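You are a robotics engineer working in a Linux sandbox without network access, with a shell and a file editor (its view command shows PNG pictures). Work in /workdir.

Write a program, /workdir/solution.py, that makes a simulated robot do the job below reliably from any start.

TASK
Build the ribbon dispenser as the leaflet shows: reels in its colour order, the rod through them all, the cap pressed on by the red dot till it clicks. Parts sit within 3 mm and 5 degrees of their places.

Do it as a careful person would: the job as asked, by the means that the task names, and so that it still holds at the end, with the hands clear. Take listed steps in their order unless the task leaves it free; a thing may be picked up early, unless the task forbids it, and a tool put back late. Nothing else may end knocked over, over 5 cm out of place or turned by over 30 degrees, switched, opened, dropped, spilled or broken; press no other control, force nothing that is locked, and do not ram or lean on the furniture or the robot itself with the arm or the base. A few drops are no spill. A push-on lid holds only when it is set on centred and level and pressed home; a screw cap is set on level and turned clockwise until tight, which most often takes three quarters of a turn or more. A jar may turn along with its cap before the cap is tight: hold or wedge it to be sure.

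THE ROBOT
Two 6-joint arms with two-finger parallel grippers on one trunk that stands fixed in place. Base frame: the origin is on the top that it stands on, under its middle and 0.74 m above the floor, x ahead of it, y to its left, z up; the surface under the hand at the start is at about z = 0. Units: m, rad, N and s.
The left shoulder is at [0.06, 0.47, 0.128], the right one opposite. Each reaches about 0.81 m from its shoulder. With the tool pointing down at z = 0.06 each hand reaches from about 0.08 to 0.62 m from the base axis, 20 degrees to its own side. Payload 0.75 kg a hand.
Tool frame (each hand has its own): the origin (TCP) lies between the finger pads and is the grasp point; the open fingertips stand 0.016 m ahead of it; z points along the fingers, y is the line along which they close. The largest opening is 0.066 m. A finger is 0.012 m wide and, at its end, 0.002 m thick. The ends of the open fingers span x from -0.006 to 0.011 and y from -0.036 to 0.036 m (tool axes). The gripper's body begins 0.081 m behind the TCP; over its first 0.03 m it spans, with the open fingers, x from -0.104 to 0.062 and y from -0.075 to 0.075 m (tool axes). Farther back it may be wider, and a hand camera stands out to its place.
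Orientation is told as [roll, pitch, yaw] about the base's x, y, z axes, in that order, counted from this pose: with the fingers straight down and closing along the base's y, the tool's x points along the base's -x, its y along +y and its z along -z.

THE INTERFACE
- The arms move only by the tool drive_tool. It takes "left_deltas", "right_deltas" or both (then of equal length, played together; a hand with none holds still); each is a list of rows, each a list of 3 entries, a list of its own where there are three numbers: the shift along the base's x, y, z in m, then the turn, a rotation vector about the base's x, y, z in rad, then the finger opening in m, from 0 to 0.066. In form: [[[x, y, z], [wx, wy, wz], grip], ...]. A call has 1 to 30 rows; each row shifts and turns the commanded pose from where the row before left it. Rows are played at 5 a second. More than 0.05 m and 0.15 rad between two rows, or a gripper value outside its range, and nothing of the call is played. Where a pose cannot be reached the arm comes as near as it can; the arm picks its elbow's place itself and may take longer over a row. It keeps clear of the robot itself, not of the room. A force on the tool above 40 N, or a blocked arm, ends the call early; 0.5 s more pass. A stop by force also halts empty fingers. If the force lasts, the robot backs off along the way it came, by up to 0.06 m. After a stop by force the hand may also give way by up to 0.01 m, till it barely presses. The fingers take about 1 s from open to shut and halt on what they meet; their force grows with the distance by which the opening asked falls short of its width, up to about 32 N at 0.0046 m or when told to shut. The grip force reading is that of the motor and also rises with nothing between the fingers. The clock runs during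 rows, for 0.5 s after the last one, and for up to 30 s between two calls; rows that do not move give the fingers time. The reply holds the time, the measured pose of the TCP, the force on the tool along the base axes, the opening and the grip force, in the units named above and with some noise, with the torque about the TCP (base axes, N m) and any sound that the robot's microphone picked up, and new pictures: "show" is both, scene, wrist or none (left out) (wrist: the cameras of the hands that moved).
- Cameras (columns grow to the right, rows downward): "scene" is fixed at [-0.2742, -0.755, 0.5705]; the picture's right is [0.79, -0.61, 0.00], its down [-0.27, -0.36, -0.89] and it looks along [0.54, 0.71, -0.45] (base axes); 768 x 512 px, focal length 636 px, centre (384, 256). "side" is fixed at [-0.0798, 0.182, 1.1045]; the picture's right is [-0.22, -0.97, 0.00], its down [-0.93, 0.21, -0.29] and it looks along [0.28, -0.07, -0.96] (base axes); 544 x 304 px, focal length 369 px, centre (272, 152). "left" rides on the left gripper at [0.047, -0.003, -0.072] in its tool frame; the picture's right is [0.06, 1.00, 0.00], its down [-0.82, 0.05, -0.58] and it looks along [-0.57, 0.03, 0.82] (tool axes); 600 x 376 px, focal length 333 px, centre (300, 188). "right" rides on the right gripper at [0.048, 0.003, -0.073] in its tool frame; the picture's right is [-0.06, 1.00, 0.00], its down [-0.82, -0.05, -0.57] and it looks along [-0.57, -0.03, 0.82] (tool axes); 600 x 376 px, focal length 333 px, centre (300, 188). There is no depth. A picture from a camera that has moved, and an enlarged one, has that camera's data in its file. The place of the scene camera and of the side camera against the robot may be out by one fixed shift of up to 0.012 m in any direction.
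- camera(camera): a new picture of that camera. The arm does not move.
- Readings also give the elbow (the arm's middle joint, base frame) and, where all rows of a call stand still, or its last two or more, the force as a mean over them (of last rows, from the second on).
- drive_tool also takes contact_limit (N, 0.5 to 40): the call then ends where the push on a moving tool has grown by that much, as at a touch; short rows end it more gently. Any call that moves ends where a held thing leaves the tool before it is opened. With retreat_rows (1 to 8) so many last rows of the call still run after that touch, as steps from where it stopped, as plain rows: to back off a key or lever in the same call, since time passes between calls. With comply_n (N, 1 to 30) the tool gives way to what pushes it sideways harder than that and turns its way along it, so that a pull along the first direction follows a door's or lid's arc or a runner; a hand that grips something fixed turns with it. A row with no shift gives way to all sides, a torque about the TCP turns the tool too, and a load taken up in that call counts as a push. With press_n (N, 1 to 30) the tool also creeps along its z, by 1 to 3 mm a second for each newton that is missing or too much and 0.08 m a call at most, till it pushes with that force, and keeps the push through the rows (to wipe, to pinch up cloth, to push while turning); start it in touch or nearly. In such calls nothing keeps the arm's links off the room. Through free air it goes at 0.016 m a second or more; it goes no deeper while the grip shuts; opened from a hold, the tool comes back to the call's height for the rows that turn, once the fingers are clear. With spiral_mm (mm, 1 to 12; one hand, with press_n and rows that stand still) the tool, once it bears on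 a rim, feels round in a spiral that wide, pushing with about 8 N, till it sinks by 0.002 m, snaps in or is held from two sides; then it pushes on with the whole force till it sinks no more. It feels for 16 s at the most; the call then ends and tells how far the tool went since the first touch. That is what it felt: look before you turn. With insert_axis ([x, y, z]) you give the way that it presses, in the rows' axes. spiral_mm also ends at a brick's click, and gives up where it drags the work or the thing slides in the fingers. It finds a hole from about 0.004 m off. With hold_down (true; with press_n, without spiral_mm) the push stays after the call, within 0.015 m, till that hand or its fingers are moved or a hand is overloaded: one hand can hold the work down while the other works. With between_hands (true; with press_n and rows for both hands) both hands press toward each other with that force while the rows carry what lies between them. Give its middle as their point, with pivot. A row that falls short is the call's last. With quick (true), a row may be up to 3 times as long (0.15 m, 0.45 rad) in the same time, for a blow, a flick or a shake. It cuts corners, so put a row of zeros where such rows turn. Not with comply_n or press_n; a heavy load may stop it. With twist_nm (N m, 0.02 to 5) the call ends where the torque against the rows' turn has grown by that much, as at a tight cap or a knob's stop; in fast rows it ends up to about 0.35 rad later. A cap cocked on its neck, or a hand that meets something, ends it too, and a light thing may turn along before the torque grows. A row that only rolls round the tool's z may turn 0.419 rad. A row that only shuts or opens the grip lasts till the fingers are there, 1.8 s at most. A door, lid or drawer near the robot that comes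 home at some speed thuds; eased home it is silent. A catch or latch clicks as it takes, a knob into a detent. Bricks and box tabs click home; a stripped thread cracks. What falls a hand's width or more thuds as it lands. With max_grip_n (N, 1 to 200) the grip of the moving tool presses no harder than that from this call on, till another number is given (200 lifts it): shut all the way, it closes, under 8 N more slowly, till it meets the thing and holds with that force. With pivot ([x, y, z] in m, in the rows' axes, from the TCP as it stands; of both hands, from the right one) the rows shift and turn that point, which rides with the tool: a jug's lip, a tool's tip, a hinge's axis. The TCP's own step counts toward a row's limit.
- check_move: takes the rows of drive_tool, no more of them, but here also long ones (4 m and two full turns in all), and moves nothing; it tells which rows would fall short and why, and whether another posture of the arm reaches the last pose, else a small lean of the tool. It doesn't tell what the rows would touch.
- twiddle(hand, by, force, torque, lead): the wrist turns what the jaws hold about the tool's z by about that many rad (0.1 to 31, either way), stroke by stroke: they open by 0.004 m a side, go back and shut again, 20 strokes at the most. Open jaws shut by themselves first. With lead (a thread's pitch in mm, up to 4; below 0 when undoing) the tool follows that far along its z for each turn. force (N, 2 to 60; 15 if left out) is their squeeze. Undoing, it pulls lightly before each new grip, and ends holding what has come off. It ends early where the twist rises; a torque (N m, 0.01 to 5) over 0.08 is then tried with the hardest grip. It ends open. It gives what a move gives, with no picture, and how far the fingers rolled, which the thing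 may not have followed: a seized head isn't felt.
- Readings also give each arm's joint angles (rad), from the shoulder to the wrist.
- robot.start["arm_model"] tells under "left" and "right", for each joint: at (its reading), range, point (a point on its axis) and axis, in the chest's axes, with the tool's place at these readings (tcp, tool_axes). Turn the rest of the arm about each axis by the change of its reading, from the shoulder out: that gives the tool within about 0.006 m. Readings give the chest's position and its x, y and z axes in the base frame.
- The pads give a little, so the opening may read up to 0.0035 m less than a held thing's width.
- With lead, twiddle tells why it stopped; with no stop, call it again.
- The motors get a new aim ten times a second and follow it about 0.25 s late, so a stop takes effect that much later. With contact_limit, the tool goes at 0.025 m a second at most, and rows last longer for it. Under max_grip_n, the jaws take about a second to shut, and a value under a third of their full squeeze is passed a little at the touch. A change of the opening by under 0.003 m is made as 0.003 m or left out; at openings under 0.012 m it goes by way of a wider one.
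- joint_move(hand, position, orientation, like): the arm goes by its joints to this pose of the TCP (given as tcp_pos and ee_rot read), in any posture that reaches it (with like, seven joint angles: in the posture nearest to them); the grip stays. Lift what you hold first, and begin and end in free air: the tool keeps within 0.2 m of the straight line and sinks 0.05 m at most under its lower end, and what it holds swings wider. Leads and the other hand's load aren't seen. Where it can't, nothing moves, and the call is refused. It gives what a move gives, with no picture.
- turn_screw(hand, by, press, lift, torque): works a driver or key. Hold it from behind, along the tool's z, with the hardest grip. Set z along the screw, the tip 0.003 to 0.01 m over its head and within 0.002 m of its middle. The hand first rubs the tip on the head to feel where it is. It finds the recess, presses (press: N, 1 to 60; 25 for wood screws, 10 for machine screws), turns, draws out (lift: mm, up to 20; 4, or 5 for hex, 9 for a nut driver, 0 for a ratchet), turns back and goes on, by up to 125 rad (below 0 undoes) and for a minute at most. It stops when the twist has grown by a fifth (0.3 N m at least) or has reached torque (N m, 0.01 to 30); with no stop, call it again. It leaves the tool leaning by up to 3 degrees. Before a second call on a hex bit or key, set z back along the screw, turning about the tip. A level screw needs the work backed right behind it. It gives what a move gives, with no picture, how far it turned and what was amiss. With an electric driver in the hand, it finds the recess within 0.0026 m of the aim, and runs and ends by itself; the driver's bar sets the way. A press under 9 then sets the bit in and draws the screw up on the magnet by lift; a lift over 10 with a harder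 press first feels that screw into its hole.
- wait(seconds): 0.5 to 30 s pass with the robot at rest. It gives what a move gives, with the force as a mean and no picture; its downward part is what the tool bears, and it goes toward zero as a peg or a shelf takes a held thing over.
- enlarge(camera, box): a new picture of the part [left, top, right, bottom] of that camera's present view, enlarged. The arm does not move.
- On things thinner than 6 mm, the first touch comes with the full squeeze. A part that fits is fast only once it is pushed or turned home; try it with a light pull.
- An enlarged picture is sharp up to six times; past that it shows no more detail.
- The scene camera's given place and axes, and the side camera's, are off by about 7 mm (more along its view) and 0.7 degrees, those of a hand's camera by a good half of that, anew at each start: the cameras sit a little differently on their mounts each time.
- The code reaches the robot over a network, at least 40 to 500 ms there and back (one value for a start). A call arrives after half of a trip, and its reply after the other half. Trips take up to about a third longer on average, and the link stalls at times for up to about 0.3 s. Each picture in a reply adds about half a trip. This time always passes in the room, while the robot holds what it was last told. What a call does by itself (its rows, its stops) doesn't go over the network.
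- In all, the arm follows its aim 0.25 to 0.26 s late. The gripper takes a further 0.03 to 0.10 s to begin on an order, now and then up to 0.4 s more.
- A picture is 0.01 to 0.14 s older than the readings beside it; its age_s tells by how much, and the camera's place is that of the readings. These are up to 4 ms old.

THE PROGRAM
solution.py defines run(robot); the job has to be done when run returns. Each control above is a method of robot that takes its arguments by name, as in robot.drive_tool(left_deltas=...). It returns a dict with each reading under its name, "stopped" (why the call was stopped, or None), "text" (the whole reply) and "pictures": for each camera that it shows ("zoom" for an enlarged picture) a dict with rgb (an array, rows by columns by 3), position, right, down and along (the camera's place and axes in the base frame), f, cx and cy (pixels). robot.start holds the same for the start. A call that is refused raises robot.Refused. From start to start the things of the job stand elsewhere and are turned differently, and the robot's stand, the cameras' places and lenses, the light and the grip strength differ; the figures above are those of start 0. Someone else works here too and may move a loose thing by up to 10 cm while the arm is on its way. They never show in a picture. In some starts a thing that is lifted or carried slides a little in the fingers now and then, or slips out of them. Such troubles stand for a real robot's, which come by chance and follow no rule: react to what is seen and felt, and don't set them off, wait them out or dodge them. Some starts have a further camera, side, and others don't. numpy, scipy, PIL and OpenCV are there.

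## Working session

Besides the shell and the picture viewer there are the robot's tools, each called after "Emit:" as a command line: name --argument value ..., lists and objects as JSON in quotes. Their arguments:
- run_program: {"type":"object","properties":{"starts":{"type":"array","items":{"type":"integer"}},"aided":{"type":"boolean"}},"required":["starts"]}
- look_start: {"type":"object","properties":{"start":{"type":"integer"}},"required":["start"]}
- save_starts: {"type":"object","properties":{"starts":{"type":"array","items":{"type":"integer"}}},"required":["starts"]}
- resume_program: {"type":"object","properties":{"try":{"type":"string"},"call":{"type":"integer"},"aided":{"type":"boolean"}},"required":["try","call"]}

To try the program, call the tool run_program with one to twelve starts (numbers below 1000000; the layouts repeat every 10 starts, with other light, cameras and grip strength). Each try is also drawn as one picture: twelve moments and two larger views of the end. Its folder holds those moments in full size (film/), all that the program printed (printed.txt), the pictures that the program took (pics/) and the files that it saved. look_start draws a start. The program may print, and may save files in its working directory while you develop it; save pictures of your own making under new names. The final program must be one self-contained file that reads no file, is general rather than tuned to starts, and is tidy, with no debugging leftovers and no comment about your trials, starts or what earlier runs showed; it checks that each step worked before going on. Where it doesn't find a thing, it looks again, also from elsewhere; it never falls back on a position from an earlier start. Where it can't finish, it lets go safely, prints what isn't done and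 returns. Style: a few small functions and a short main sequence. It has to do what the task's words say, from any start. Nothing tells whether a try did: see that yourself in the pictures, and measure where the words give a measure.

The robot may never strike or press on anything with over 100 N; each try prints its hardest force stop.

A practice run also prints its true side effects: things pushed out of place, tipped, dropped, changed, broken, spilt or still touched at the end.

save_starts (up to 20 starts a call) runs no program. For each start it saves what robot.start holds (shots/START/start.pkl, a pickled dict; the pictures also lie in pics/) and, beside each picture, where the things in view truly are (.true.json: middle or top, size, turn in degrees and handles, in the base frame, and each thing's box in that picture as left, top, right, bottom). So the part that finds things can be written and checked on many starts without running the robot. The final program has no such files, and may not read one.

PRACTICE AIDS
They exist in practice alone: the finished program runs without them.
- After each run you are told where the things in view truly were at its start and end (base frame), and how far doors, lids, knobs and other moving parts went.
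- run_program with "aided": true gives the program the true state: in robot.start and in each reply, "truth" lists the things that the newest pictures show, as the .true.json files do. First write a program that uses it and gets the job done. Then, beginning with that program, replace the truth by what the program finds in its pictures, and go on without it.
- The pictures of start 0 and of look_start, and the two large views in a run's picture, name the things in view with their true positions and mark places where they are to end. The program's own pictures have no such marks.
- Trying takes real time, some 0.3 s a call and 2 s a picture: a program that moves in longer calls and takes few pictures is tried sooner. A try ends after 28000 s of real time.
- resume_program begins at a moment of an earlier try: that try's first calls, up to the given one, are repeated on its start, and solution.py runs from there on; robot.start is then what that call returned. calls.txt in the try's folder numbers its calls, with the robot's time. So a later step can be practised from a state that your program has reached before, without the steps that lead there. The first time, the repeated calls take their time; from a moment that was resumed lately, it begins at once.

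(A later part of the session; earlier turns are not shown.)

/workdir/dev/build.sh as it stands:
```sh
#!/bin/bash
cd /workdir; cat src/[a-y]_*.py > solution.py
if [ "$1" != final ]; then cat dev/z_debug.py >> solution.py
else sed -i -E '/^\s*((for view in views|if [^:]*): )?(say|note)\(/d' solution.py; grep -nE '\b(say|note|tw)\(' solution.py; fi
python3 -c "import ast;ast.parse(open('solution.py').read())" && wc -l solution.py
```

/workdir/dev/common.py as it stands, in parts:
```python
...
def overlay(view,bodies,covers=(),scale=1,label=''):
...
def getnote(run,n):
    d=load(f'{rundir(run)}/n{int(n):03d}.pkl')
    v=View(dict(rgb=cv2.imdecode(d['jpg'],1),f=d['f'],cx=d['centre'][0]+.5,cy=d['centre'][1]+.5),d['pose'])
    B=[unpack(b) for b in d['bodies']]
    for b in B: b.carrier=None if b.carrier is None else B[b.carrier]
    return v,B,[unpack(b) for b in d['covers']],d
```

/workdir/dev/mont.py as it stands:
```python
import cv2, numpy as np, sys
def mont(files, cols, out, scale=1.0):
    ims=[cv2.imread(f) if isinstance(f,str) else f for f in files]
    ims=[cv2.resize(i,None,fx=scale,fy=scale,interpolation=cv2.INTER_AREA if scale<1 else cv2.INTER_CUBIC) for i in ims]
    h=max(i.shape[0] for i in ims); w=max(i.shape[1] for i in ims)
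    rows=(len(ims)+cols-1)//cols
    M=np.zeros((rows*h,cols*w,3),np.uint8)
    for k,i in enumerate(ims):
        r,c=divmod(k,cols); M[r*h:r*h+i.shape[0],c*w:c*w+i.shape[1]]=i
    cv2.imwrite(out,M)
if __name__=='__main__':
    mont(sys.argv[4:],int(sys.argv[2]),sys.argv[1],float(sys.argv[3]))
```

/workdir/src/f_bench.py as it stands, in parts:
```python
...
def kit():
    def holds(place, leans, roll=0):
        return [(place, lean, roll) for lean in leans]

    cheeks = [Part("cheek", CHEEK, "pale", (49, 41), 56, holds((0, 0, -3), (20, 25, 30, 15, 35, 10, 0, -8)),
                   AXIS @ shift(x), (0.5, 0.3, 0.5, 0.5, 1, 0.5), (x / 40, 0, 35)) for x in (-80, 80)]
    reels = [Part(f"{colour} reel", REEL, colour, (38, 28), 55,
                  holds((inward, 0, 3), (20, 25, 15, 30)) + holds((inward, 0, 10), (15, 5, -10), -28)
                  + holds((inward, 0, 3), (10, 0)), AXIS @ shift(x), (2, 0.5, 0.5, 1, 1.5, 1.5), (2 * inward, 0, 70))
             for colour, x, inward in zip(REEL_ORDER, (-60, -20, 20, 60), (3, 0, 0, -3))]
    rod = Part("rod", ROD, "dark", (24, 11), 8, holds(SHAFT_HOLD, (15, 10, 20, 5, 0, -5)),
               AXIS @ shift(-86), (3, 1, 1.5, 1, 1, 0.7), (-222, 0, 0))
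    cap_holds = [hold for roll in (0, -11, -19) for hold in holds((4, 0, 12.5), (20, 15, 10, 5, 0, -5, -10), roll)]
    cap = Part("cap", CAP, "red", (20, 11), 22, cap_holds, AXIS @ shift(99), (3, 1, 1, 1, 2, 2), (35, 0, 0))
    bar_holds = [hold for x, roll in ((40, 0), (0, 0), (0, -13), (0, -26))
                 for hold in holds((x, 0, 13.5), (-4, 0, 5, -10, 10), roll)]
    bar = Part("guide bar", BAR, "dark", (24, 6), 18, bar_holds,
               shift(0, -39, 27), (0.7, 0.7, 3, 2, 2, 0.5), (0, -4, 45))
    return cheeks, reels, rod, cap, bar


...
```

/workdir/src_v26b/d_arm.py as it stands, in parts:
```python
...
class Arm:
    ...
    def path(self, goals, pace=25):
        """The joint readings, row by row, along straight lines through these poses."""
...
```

```bash
cd /workdir; dev/build.sh final; sed -n '/STEP 8/,/STEP 9/p' runs/061_start9707/log.txt | grep -vE "CHECK|press|learn|sight|unreachable" | cut -c1-220 | head -24; sed -n '/STEP 9/,$p' runs/061_start9707/log.txt | grep -E "hold|grip|TROUBLE|line up|peg|placed" | cut -c1-190 | head -30
```

```text
1376 solution.py
[c317 t0 p0] STEP 8 call 317
[c320 t577 p1] #1 cap ['CAP 0.84/33 [-0.1  0.2 -0.1 -0.   0.  -2.2]']
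[c341 t577 p7] TROUBLE cap the cap is out of reach
[c346 t596 p8] #2 cap []
[c349 t600 p8] #3 cap ['CAP 0.89/41 [-0.4 -2.7  0.1  0.  -0.3  2.7]']
[c352 t600 p9] hold (4, 0, 12.5) 10 -19 margin 10
[c356 t609 p9] #4 pick cap [ 0.1 -3.8 -0.4 -0.1  0.8 -4.6] z 19.7 ['CAP 0.92/76 [ 0.1 -3.8 -0.4 -0.1  0.8 -4.6]']
[c362 t620 p9]   << drive_tool {'stopped': 'stopped in row 1 (right hand): the force on the tool passed its limit at 40 N (the readings are from after the stop); the commanded pose is now the measured one', 'stopped in r
[c362 t620 p9] TROUBLE cap a move was cut short: stopped in row 1 (right hand): the force on the tool passed its limit at 40 N (the readings are from after the stop); the commanded pose is now the measured one
[c368 t628 p9] hold (4, 0, 12.5) 15 -19 margin 10
[c370 t630 p13] #5 pick cap [-5.5  4.   1.   0.2 -0.4 -6.4] z 20.7 ['CAP 0.93/78 [ 4.5 -1.   0.7  0.2 -0.4 -6.4]']
[c371 t630 p14] hold (4, 0, 12.5) 20 -19 margin 10
[c373 t637 p14] #6 pick cap [ 0.2  0.2  0.3 -0.1 -0.  -0.2] z 21.0 ['CAP 0.96/81 [ 0.2  0.2  0.3 -0.1 -0.  -0.2]']
[c380 t650 p14] grip 21.2 [-1.26  0.47 -1.14  0.41 -0.23 -0.11]
[c384 t660 p15] #7 measure cap [-4.7  0.3 -1.7 -0.   3.  -4. ] ['CAP 0.87/82 [-4.7  0.3 -1.7 -0.   3.  -4. ]']
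[c393 t676 p15] #9 measure cap [ 0.2 -0.   0.2  0.   0.2  0.2] ['CAP 0.92/81 [ 0.2 -0.   0.2  0.   0.2  0.2]']
[c393 t676 p16] line up cap [17.5  0.   0. ] [ 0.29  0.36 -0.06 -0.28  0.13  0.24] in hand [  -3.14   -0.23   16.07 -177.31   -5.88   26.15]
[c394 t679 p16] enter cap [ 7.8   0.66 -1.14 -0.3  -0.12 -0.09] [-0.1 -0.7 -1.1]
[c395 t679 p16] #11 measure cap [0.  0.  0.3 0.  3.5 0.7] ['CAP 0.91/80 [0.  0.  0.3 0.  3.5 0.7]']
[c395 t679 p16] entered cap [ 7.6   0.5  -0.97 -0.25  3.57  0.6 ] in hand [  -3.19   -0.23   15.81 -178.06   -4.71   20.67]
[c416 t708 p17] #14 measure cap [ 2.5  0.4 -0.2  0.1  1.4  0.5] ['CAP 0.91/72 [ 2.5  0.4 -0.2  0.1  1.4  0.5]']
[c416 t708 p17] placed cap 0.91 [ 2.54  0.42 -0.19  0.07  1.42  0.54]
[c417 t708 p17] back up left 30
[c424 t720 p17] back up right 30
[c465 t790 p22] hold (40, 0, 13.5) -4 0 margin 10
[c473 t809 p23] grip 16.9 [ 0.54 -0.37 -0.21 -0.05 -0.12  0.07]
[c485 t830 p28] line up guide bar [ 0.3 -0.3 17. ] [ 0.88 -1.5   0.12 -0.14  0.2   0.47] in hand [-40.7   -0.08  11.17 179.95   0.1    3.87]
[c491 t842 p32] line up guide bar [ 0.3 -0.3 17. ] [ 1.16 -0.65  1.09 -0.27 -0.04  0.12] in hand [-41.18  -0.1   12.15 179.93   0.06   4.67]
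[c497 t854 p32] line up guide bar [ 0.3 -0.3 17. ] [-1.68  0.56 -1.04  0.33 -0.3  -1.24] in hand [-41.32  -0.11  12.01 179.94   0.07   4.23]
[c504 t866 p41] line up guide bar [ 0.3 -0.3 17. ] [ 0.08 -0.4   0.21 -0.94  0.14 -0.27] in hand [-41.34  -0.43  12.63 179.94   0.71   3.4 ]
[c513 t885 p49] line up guide bar [ 1.  -0.3 17. ] [ 0.06 -0.87  0.58  0.46 -0.43  0.19] in hand [-41.26  -0.44  13.34 179.95   0.61   2.37]
[c523 t905 p57] line up guide bar [-0.4 -0.3 17. ] [-1.44  0.63 -0.27  0.57 -0.75 -1.23] in hand [-41.02  -0.29  13.22 179.96   0.33  -0.02]
[c527 t913 p62] line up guide bar [-0.4 -0.3 17. ] [ 1.82 -1.29  1.9  -0.47 -0.02  1.09] in hand [-40.93  -0.26  13.13 179.95   0.32   0.01]
[c537 t932 p62] line up guide bar [-0.4 -0.3 17. ] [-3.22  3.18 -3.86  1.22  0.8   0.5 ] in hand [-40.49  -0.26  12.91 179.94   0.43  -1.72]
[c551 t953 p68] line up guide bar [ 0.3  0.4 17. ] [-0.41 -0.83  1.77 -1.12  0.1  -0.16] in hand [-40.73  -0.24  12.51 179.93   0.41  -1.24]
[c558 t967 p72] line up guide bar [ 0.3  0.4 17. ] [ 0.99 -0.48  1.11 -1.71  0.02  0.1 ] in hand [-41.18  -0.24  13.7  179.94   0.25  -0.38]
[c561 t974 p77] line up guide bar [ 0.3  0.4 17. ] [-0.84 -1.46  1.14  0.24  0.7   0.06] in hand [-40.96  -0.23  13.18 179.94   0.3   -0.86]
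[c571 t996 p86] line up guide bar [ 0.3 -1.  17. ] [-1.86  0.19  0.18 -0.37  1.12 -0.03] in hand [-41.02  -0.24  12.84 179.94   0.36  -0.45]
[c574 t1002 p90] line up guide bar [ 0.3 -1.  17. ] [ 1.42 -0.38  0.04  0.85 -0.92  0.06] in hand [-40.56  -0.25  12.4  179.93   0.45  -0.36]
[c577 t1009 p94] line up guide bar [ 0.3 -1.  17. ] [-0.33 -0.2   0.47  0.54  0.04  0.03] in hand [-40.75  -0.26  12.51 179.93   0.42  -0.43]
[c584 t1024 p101] line up guide bar [ 1.7 -0.3 17. ] [ 0.28 -0.56 -0.6  -0.26 -0.12  0.01] in hand [-40.21  -0.33  11.77 179.91   0.47  -1.62]
[c592 t1040 p108] line up guide bar [-1.1 -0.3 17. ] [ 0.75 -0.73 -1.42 -0.35  0.21  0.18] in hand [-39.63  -0.27  10.4  179.9    0.37  -1.67]
[c597 t1049 p112] line up guide bar [-1.1 -0.3 17. ] [-0.93 -0.62  0.41  0.02  0.22 -0.02] in hand [-39.86  -0.26  10.73 179.9    0.36  -1.31]
[c601 t1062 p116] TROUBLE guide bar the guide bar does not go onto its pegs
[c616 t1092 p116] hold (40, 0, 13.5) -4 0 margin 10
[c622 t1103 p117] grip 16.9 [ 0.36 -0.69 -0.67  0.03  0.07 -0.13]
[c633 t1123 p120] line up guide bar [ 0.3 -0.3 17. ] [ 0.87 -0.41  0.27 -0.53  0.22 -0.02] in hand [-40.92  -0.24  16.94 179.97   0.37  -2.92]
[c642 t1140 p125] placed guide bar 0.98 [ 0.18  0.19 -0.1  -1.12  0.06  0.12]
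```

```bash
cd /workdir; sed -i 's/for roll in (0, -11, -19) for hold/for roll in (0, -6, -11) for hold/' src/f_bench.py; dev/build.sh final; sed -n '/STEP 9/,$p' runs/061_start9707/log.txt | grep -vE "learn" | sed -E "s/, 'CHEEK.*//" | cut -c1-170 | sed -n '8,62p'
```

```text
1376 solution.py
[c478 t821 p23] #22 sight [-0.9  1.  -2.5 -0.5 -0.3  0. ] ['BASE 0.92/173 [-0.   0.1  0.  -0.1 -0.1 -0.2]'
[c479 t821 p24] #23 sight [ 1.  -1.1  0.9  0.6  0.3  0. ] ['BASE 0.96/62 [ 1.  -1.1  0.9  0.6  0.3  0. ]'
[c479 t821 p24] #24 measure guide bar [-0.1  0.  -1.4 -0.  -1.1  0.1] ['BAR 0.95/279 [-0.1  0.  -1.4 -0.  -1.1  0.1]']
[c479 t821 p24] #25 measure guide bar [-0.1  0.  -1.4 -0.  -1.1  0.1] ['BAR 0.95/279 [-0.1  0.  -1.4 -0.  -1.1  0.1]']
[c484 t830 p24] #26 sight [-0.6  1.4 -1.2 -0.3 -0.3  0.1] ['BASE 0.93/112 [ 0.   0.2 -0.2 -0.2 -0.1 -0.1]'
[c485 t830 p25] #27 sight [ 0.7 -0.2  2.1  0.4 -0.2 -0.5] ['BASE 0.56/43 [ 0.7 -0.2  2.1  0.4 -0.2 -0.5]'
[c485 t830 p28] #28 measure guide bar [ 0.3  0.1  1.  -0.  -0.5 -0.2] ['BAR 0.88/269 [ 0.3  0.1  1.  -0.  -0.5 -0.2]']
[c485 t830 p28] #29 measure guide bar [ 0.3  0.1  1.  -0.  -0.5 -0.2] ['BAR 0.88/269 [ 0.3  0.1  1.  -0.  -0.5 -0.2]']
[c485 t830 p28] line up guide bar [ 0.3 -0.3 17. ] [ 0.88 -1.5   0.12 -0.14  0.2   0.47] in hand [-40.7   -0.08  11.17 179.95   0.1    3.87]
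[c490 t842 p28] #30 sight [-0.6  0.4 -2.3 -0.3  0.2  0.5] ['BASE 0.92/112 [-0.   0.2 -0.2 -0.3 -0.  -0.1]'
[c491 t842 p28] #31 sight [-1.  -0.2 -0.4  0.4  0.3 -0.5] ['BASE 0.77/94 [-1.  -0.2 -0.4  0.4  0.3 -0.5]'
[c491 t842 p32] #32 measure guide bar [-0.4  0.  -1.  -0.   0.5  0. ] ['BAR 0.87/273 [-0.4  0.  -1.  -0.   0.5  0. ]']
[c491 t842 p32] #33 measure guide bar [-0.4  0.  -1.  -0.   0.5  0. ] ['BAR 0.87/273 [-0.4  0.  -1.  -0.   0.5  0. ]']
[c491 t842 p32] line up guide bar [ 0.3 -0.3 17. ] [ 1.16 -0.65  1.09 -0.27 -0.04  0.12] in hand [-41.18  -0.1   12.15 179.93   0.06   4.67]
[c496 t854 p32] #34 sight [ 0.7  0.2  0.4 -0.4 -0.3  0.5] ['BASE 0.95/108 [-0.1  0.1 -0.  -0.2 -0.1 -0.1]'
[c497 t854 p32] #35 sight [-0.6 -0.5  0.2  0.1  0.3  0.7] ['BASE 0.71/102 [-0.6 -0.5  0.2  0.1  0.3  0.7]'
[c497 t854 p32] #36 measure guide bar [-0.1  0.   0.1 -0.  -0.3 -0. ] ['BAR 0.90/273 [-0.1  0.   0.1 -0.  -0.3 -0. ]']
[c497 t854 p32] #37 measure guide bar [-0.1  0.   0.1 -0.  -0.3 -0. ] ['BAR 0.90/273 [-0.1  0.   0.1 -0.  -0.3 -0. ]']
[c497 t854 p32] line up guide bar [ 0.3 -0.3 17. ] [-1.68  0.56 -1.04  0.33 -0.3  -1.24] in hand [-41.32  -0.11  12.01 179.94   0.07   4.23]
[c498 t857 p32] enter guide bar [-2.78  0.28 14.56  0.13  0.58 -0.38] [ 1.   4.1 10. ]
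[c499 t857 p33] #38 sight [ 0.5  0.5 -0.5 -0.3 -0.3 -0.6] ['BASE 0.95/117 [-0.   0.2 -0.1 -0.2 -0.1 -0.1]'
[c500 t857 p33] #39 sight [-1.6 -0.  -1.7  0.   0.9  0.7] ['BASE 0.66/106 [-1.6 -0.  -1.7  0.   0.9  0.7]'
[c500 t857 p37] #40 measure guide bar [-0.4  0.4 -1.   0.  -0.1 -0.4] ['BAR 0.88/274 [-0.4  0.4 -1.   0.  -0.1 -0.4]']
[c500 t857 p37] #41 measure guide bar [-0.4  0.4 -1.   0.  -0.1 -0.4] ['BAR 0.88/274 [-0.4  0.4 -1.   0.  -0.1 -0.4]']
[c500 t857 p37] entered guide bar [-2.64  0.01 15.42  0.36 -0.18 -0.94] in hand [-41.76  -0.47  13.   179.93   0.77   4.03]
[c503 t866 p37] #42 sight [ 1.5  0.   1.5  0.  -0.9 -0.8] ['BASE 0.94/110 [ 0.1  0.3 -0.1 -0.2 -0.1 -0.2]'
[c504 t866 p37] #43 sight [-1.2  1.3 -0.5  0.8  0.5  0.8] ['BASE 0.89/83 [-1.2  1.3 -0.5  0.8  0.5  0.8]'
[c504 t866 p41] #44 measure guide bar [ 0.4 -0.   0.4 -0.  -0.4  0. ] ['BAR 0.88/272 [ 0.4 -0.   0.4 -0.  -0.4  0. ]']
[c504 t866 p41] #45 measure guide bar [ 0.4 -0.   0.4 -0.  -0.4  0. ] ['BAR 0.88/272 [ 0.4 -0.   0.4 -0.  -0.4  0. ]']
[c504 t866 p41] line up guide bar [ 0.3 -0.3 17. ] [ 0.08 -0.4   0.21 -0.94  0.14 -0.27] in hand [-41.34  -0.43  12.63 179.94   0.71   3.4 ]
[c505 t873 p41] enter guide bar [-1.5  -0.6  15.12 -0.03  0.56  0.02] [-0.9 -0.2  6. ]
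[c506 t873 p41] #46 sight [ 1.1 -1.2  0.4 -0.8 -0.5 -0.7] ['BASE 0.94/129 [-0.1  0.1 -0.2 -0.4 -0.  -0.1]'
[c507 t873 p42] #47 sight [-2.9  1.6 -2.7  1.2  1.4  0.6] ['BASE 0.69/73 [-2.9  1.6 -2.7  1.2  1.4  0.6]'
[c507 t873 p45] #48 measure guide bar [ 0.1  0.1 -0.7  0.   0.1  0.1] ['BAR 0.84/272 [ 0.1  0.1 -0.7  0.   0.1  0.1]']
[c507 t873 p45] #49 measure guide bar [ 0.1  0.1 -0.7  0.   0.1  0.1] ['BAR 0.84/272 [ 0.1  0.1 -0.7  0.   0.1  0.1]']
[c507 t873 p45] entered guide bar [-0.19 -0.7  16.92 -0.5  -0.33  0.18] in hand [-41.29  -0.49  13.36 179.94   0.63   3.49]
[c512 t885 p46] #50 sight [ 2.9 -1.3  2.9 -0.9 -1.5 -0.6] ['BASE 0.94/122 [-0.1  0.1 -0.2 -0.5 -0.1 -0.1]'
[c513 t885 p46] #51 sight [-2.9  1.5 -3.6  0.4  1.4  0.2] ['BASE 0.79/89 [-2.9  1.5 -3.6  0.4  1.4  0.2]'
[c513 t885 p49] #52 measure guide bar [ 0.  -0.1  0.  -0.  -0.7  0. ] ['BAR 0.87/271 [ 0.  -0.1  0.  -0.  -0.7  0. ]']
[c513 t885 p49] #53 measure guide bar [ 0.  -0.1  0.  -0.  -0.7  0. ] ['BAR 0.87/271 [ 0.  -0.1  0.  -0.  -0.7  0. ]']
[c513 t885 p49] line up guide bar [ 1.  -0.3 17. ] [ 0.06 -0.87  0.58  0.46 -0.43  0.19] in hand [-41.26  -0.44  13.34 179.95   0.61   2.37]
[c514 t892 p49] enter guide bar [-0.39 -0.42 17.22  0.4   0.72 -0.04] [ 0.1  1.1 13.3]
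[c515 t892 p50] #54 sight [ 2.8 -1.4  3.6 -0.4 -1.4 -0.2] ['BASE 0.95/115 [-0.   0.3 -0.3 -0.4 -0.  -0.1]'
[c516 t892 p50] #55 sight [-2.4  2.1 -1.9  0.7  0.7  0.3] ['BASE 0.86/101 [-2.4  2.1 -1.9  0.7  0.7  0.3]'
[c516 t892 p53] #56 measure guide bar [ 0.8 -0.1  1.2 -0.  -1.6  0.2] ['BAR 0.86/264 [ 0.8 -0.1  1.2 -0.  -1.6  0.2]']
[c516 t892 p53] #57 measure guide bar [ 0.8 -0.1  1.2 -0.  -1.6  0.2] ['BAR 0.86/264 [ 0.8 -0.1  1.2 -0.  -1.6  0.2]']
[c516 t892 p53] entered guide bar [ 0.44 -1.03 16.93  0.08 -0.16  0.  ] in hand [-40.48  -0.3   12.19 179.96   0.37  -0.1 ]
[c522 t905 p54] #58 sight [ 2.2 -2.3  1.7 -0.9 -0.6 -0.3] ['BASE 0.94/108 [ 0.   0.2 -0.4 -0.5 -0.  -0.1]'
[c523 t905 p54] #59 sight [-2.5  0.9 -2.2  0.3  1.4  1.6] ['BASE 0.68/101 [-2.5  0.9 -2.2  0.3  1.4  1.6]'
[c523 t905 p57] #60 measure guide bar [-0.5 -0.  -1.  -0.   0.   0. ] ['BAR 0.85/269 [-0.5 -0.  -1.  -0.   0.   0. ]']
[c523 t905 p57] #61 measure guide bar [-0.5 -0.  -1.  -0.   0.   0. ] ['BAR 0.85/269 [-0.5 -0.  -1.  -0.   0.   0. ]']
[c523 t905 p57] line up guide bar [-0.4 -0.3 17. ] [-1.44  0.63 -0.27  0.57 -0.75 -1.23] in hand [-41.02  -0.29  13.22 179.96   0.33  -0.02]
[c526 t913 p58] #62 sight [ 2.5 -0.7  2.4 -0.1 -1.4 -1.5] ['BASE 0.94/129 [ 0.1  0.4 -0.2 -0.1 -0.2 -0.2]'
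[c527 t913 p58] #63 sight [-3.6  1.6 -3.6  0.5  1.5  0.5] ['BASE 0.83/63 [-3.6  1.6 -3.6  0.5  1.5  0.5]'
[c527 t913 p62] #64 measure guide bar [ 0.1 -0.   0.1 -0.   0.   0. ] ['BAR 0.85/263 [ 0.1 -0.   0.1 -0.   0.   0. ]']
```

```bash
cd /workdir; python3 - <<'E'
import sys; sys.path.insert(0,'dev')
from common import *
ims=[]
for n in (27,47,50,63):
    v,B,C,d=getnote('061_start9707',n)
    im=overlay(v,B,C,2,str(n)); raw=overlay(v,[],C,2); m=(im!=raw).any(2)
    raw=(255*(raw/255.)**0.55).astype(np.uint8); raw[m]=im[m]; ims.append(cv2.resize(raw,None,fx=0.7,fy=0.7,interpolation=cv2.INTER_AREA))
    print(n,[(b.name,round(b.match,2),round(b.seen)) for b in B])
cv2.imwrite('dev/m1.png',np.vstack([np.hstack(ims[:2]),np.hstack(ims[2:])]))
E
```

```text
27 [('BASE', np.float64(0.56), 43), ('CHEEK', np.float64(0.74), 23), ('CHEEK', np.float64(0.74), 35), ('REEL', np.float64(0.87), 53), ('REEL', np.float64(0.88), 42), ('REEL', 0.0, 0), ('REEL', np.float64(0.9), 87), ('ROD', 0.0, 0), ('CAP', 0.0, 0)]
47 [('BASE', np.float64(0.69), 73), ('CHEEK', np.float64(1.0), 29), ('CHEEK', np.float64(0.89), 34), ('REEL', np.float64(0.86), 54), ('REEL', np.float64(0.96), 44), ('REEL', 0.0, 0), ('REEL', np.float64(0.67), 111), ('ROD', 0.0, 0), ('CAP', 0.0, 0)]
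50 [('BASE', np.float64(0.94), 122), ('CHEEK', np.float64(0.97), 48), ('CHEEK', 0.0, 0), ('REEL', np.float64(1.0), 92), ('REEL', np.float64(0.99), 108), ('REEL', np.float64(0.95), 68), ('REEL', np.float64(1.0), 4), ('ROD', np.float64(0.9), 41), ('CAP', 0.0, 0)]
63 [('BASE', np.float64(0.83), 63), ('CHEEK', np.float64(0.74), 27), ('CHEEK', np.float64(0.92), 34), ('REEL', np.float64(0.89), 59), ('REEL', np.float64(0.89), 44), ('REEL', 0.0, 0), ('REEL', np.float64(0.39), 88), ('ROD', 0.0, 0), ('CAP', 0.0, 0)]
```

View /workdir/dev/m1.png

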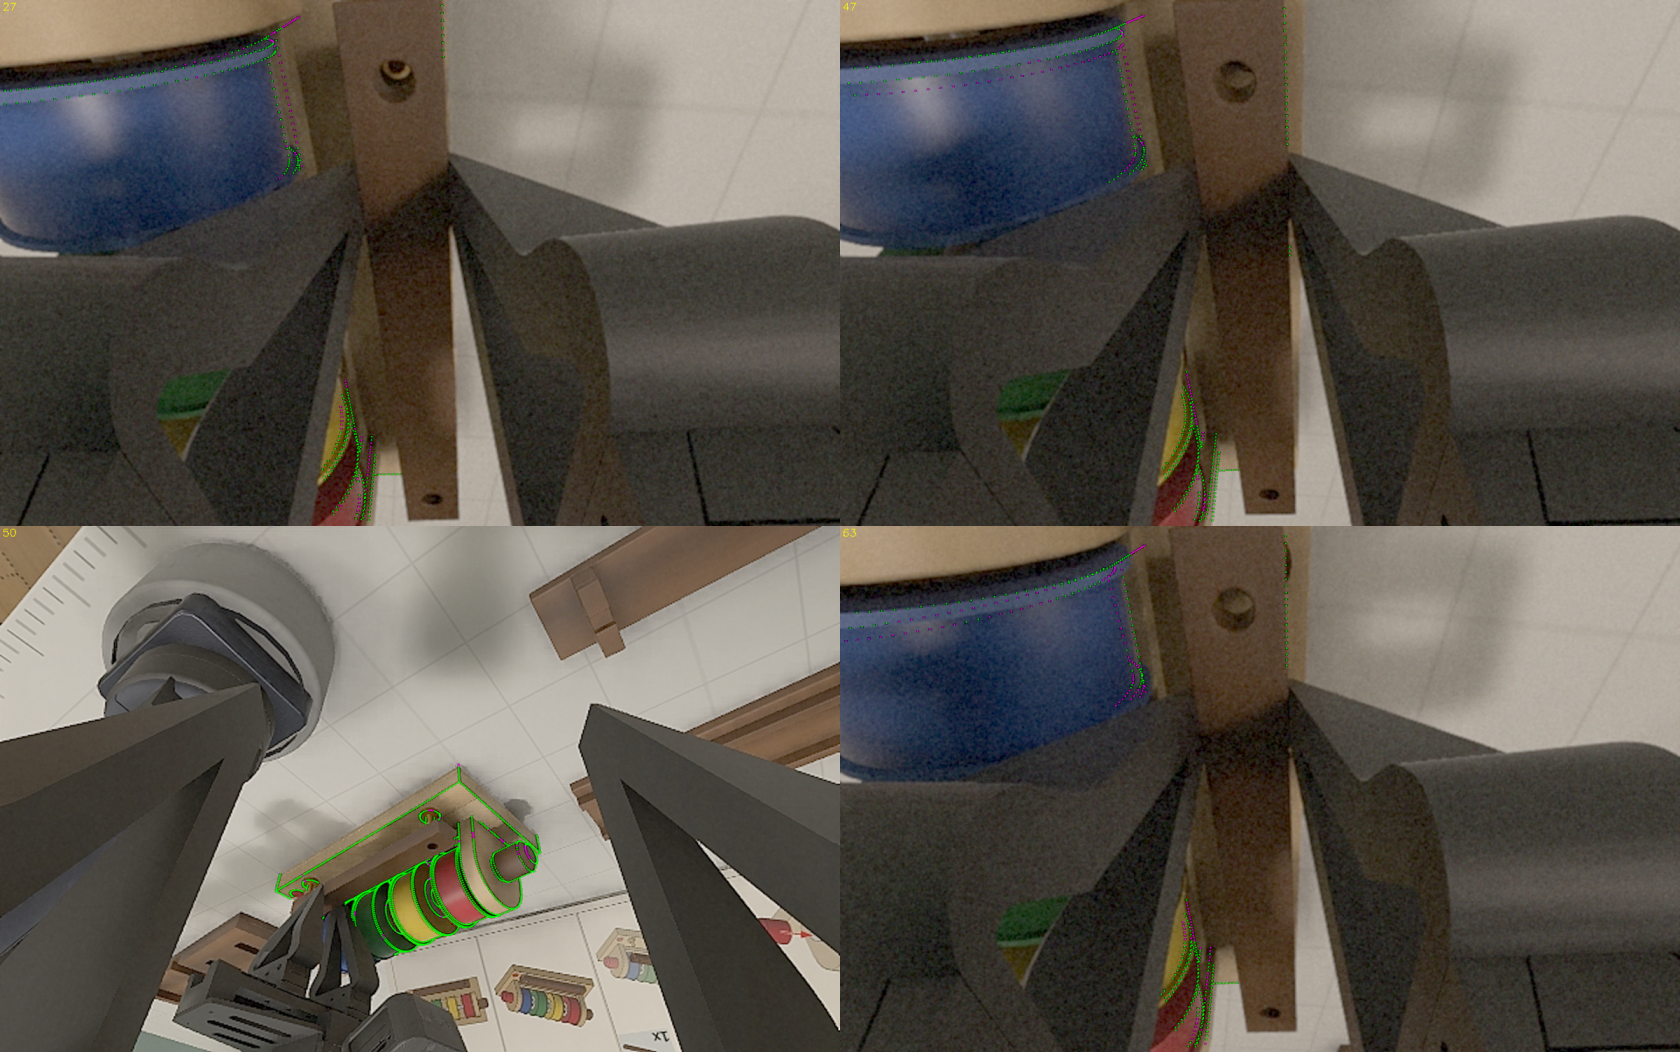

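```bash
cd /workdir; dev/build.sh final; diff solution.py solution_final_v26.py; awk 'length>120' solution.py | wc -l; rm -rf src_v26b; cp -r src src_v27; cp solution.py solution_final_v27.py
```

```text
1376 solution.py
658,659c658,659
<     cap_holds = [hold for roll in (0, -6, -11) for hold in holds((4, 0, 12.5), (20, 15, 10, 5, 0, -5, -10), roll)]
<     cap = Part("cap", CAP, "red", (20, 11), 22, cap_holds, AXIS @ shift(99), (3, 1, 1, 1, 2, 2), (35, 0, 0))
---
>     cap = Part("cap", CAP, "red", (20, 11), 22, holds((4, 0, 12.5), (20, 15, 10, 5, 0, -5, -10)),
>                AXIS @ shift(99), (3, 1, 1, 1, 2, 2), (35, 0, 0))
0
```

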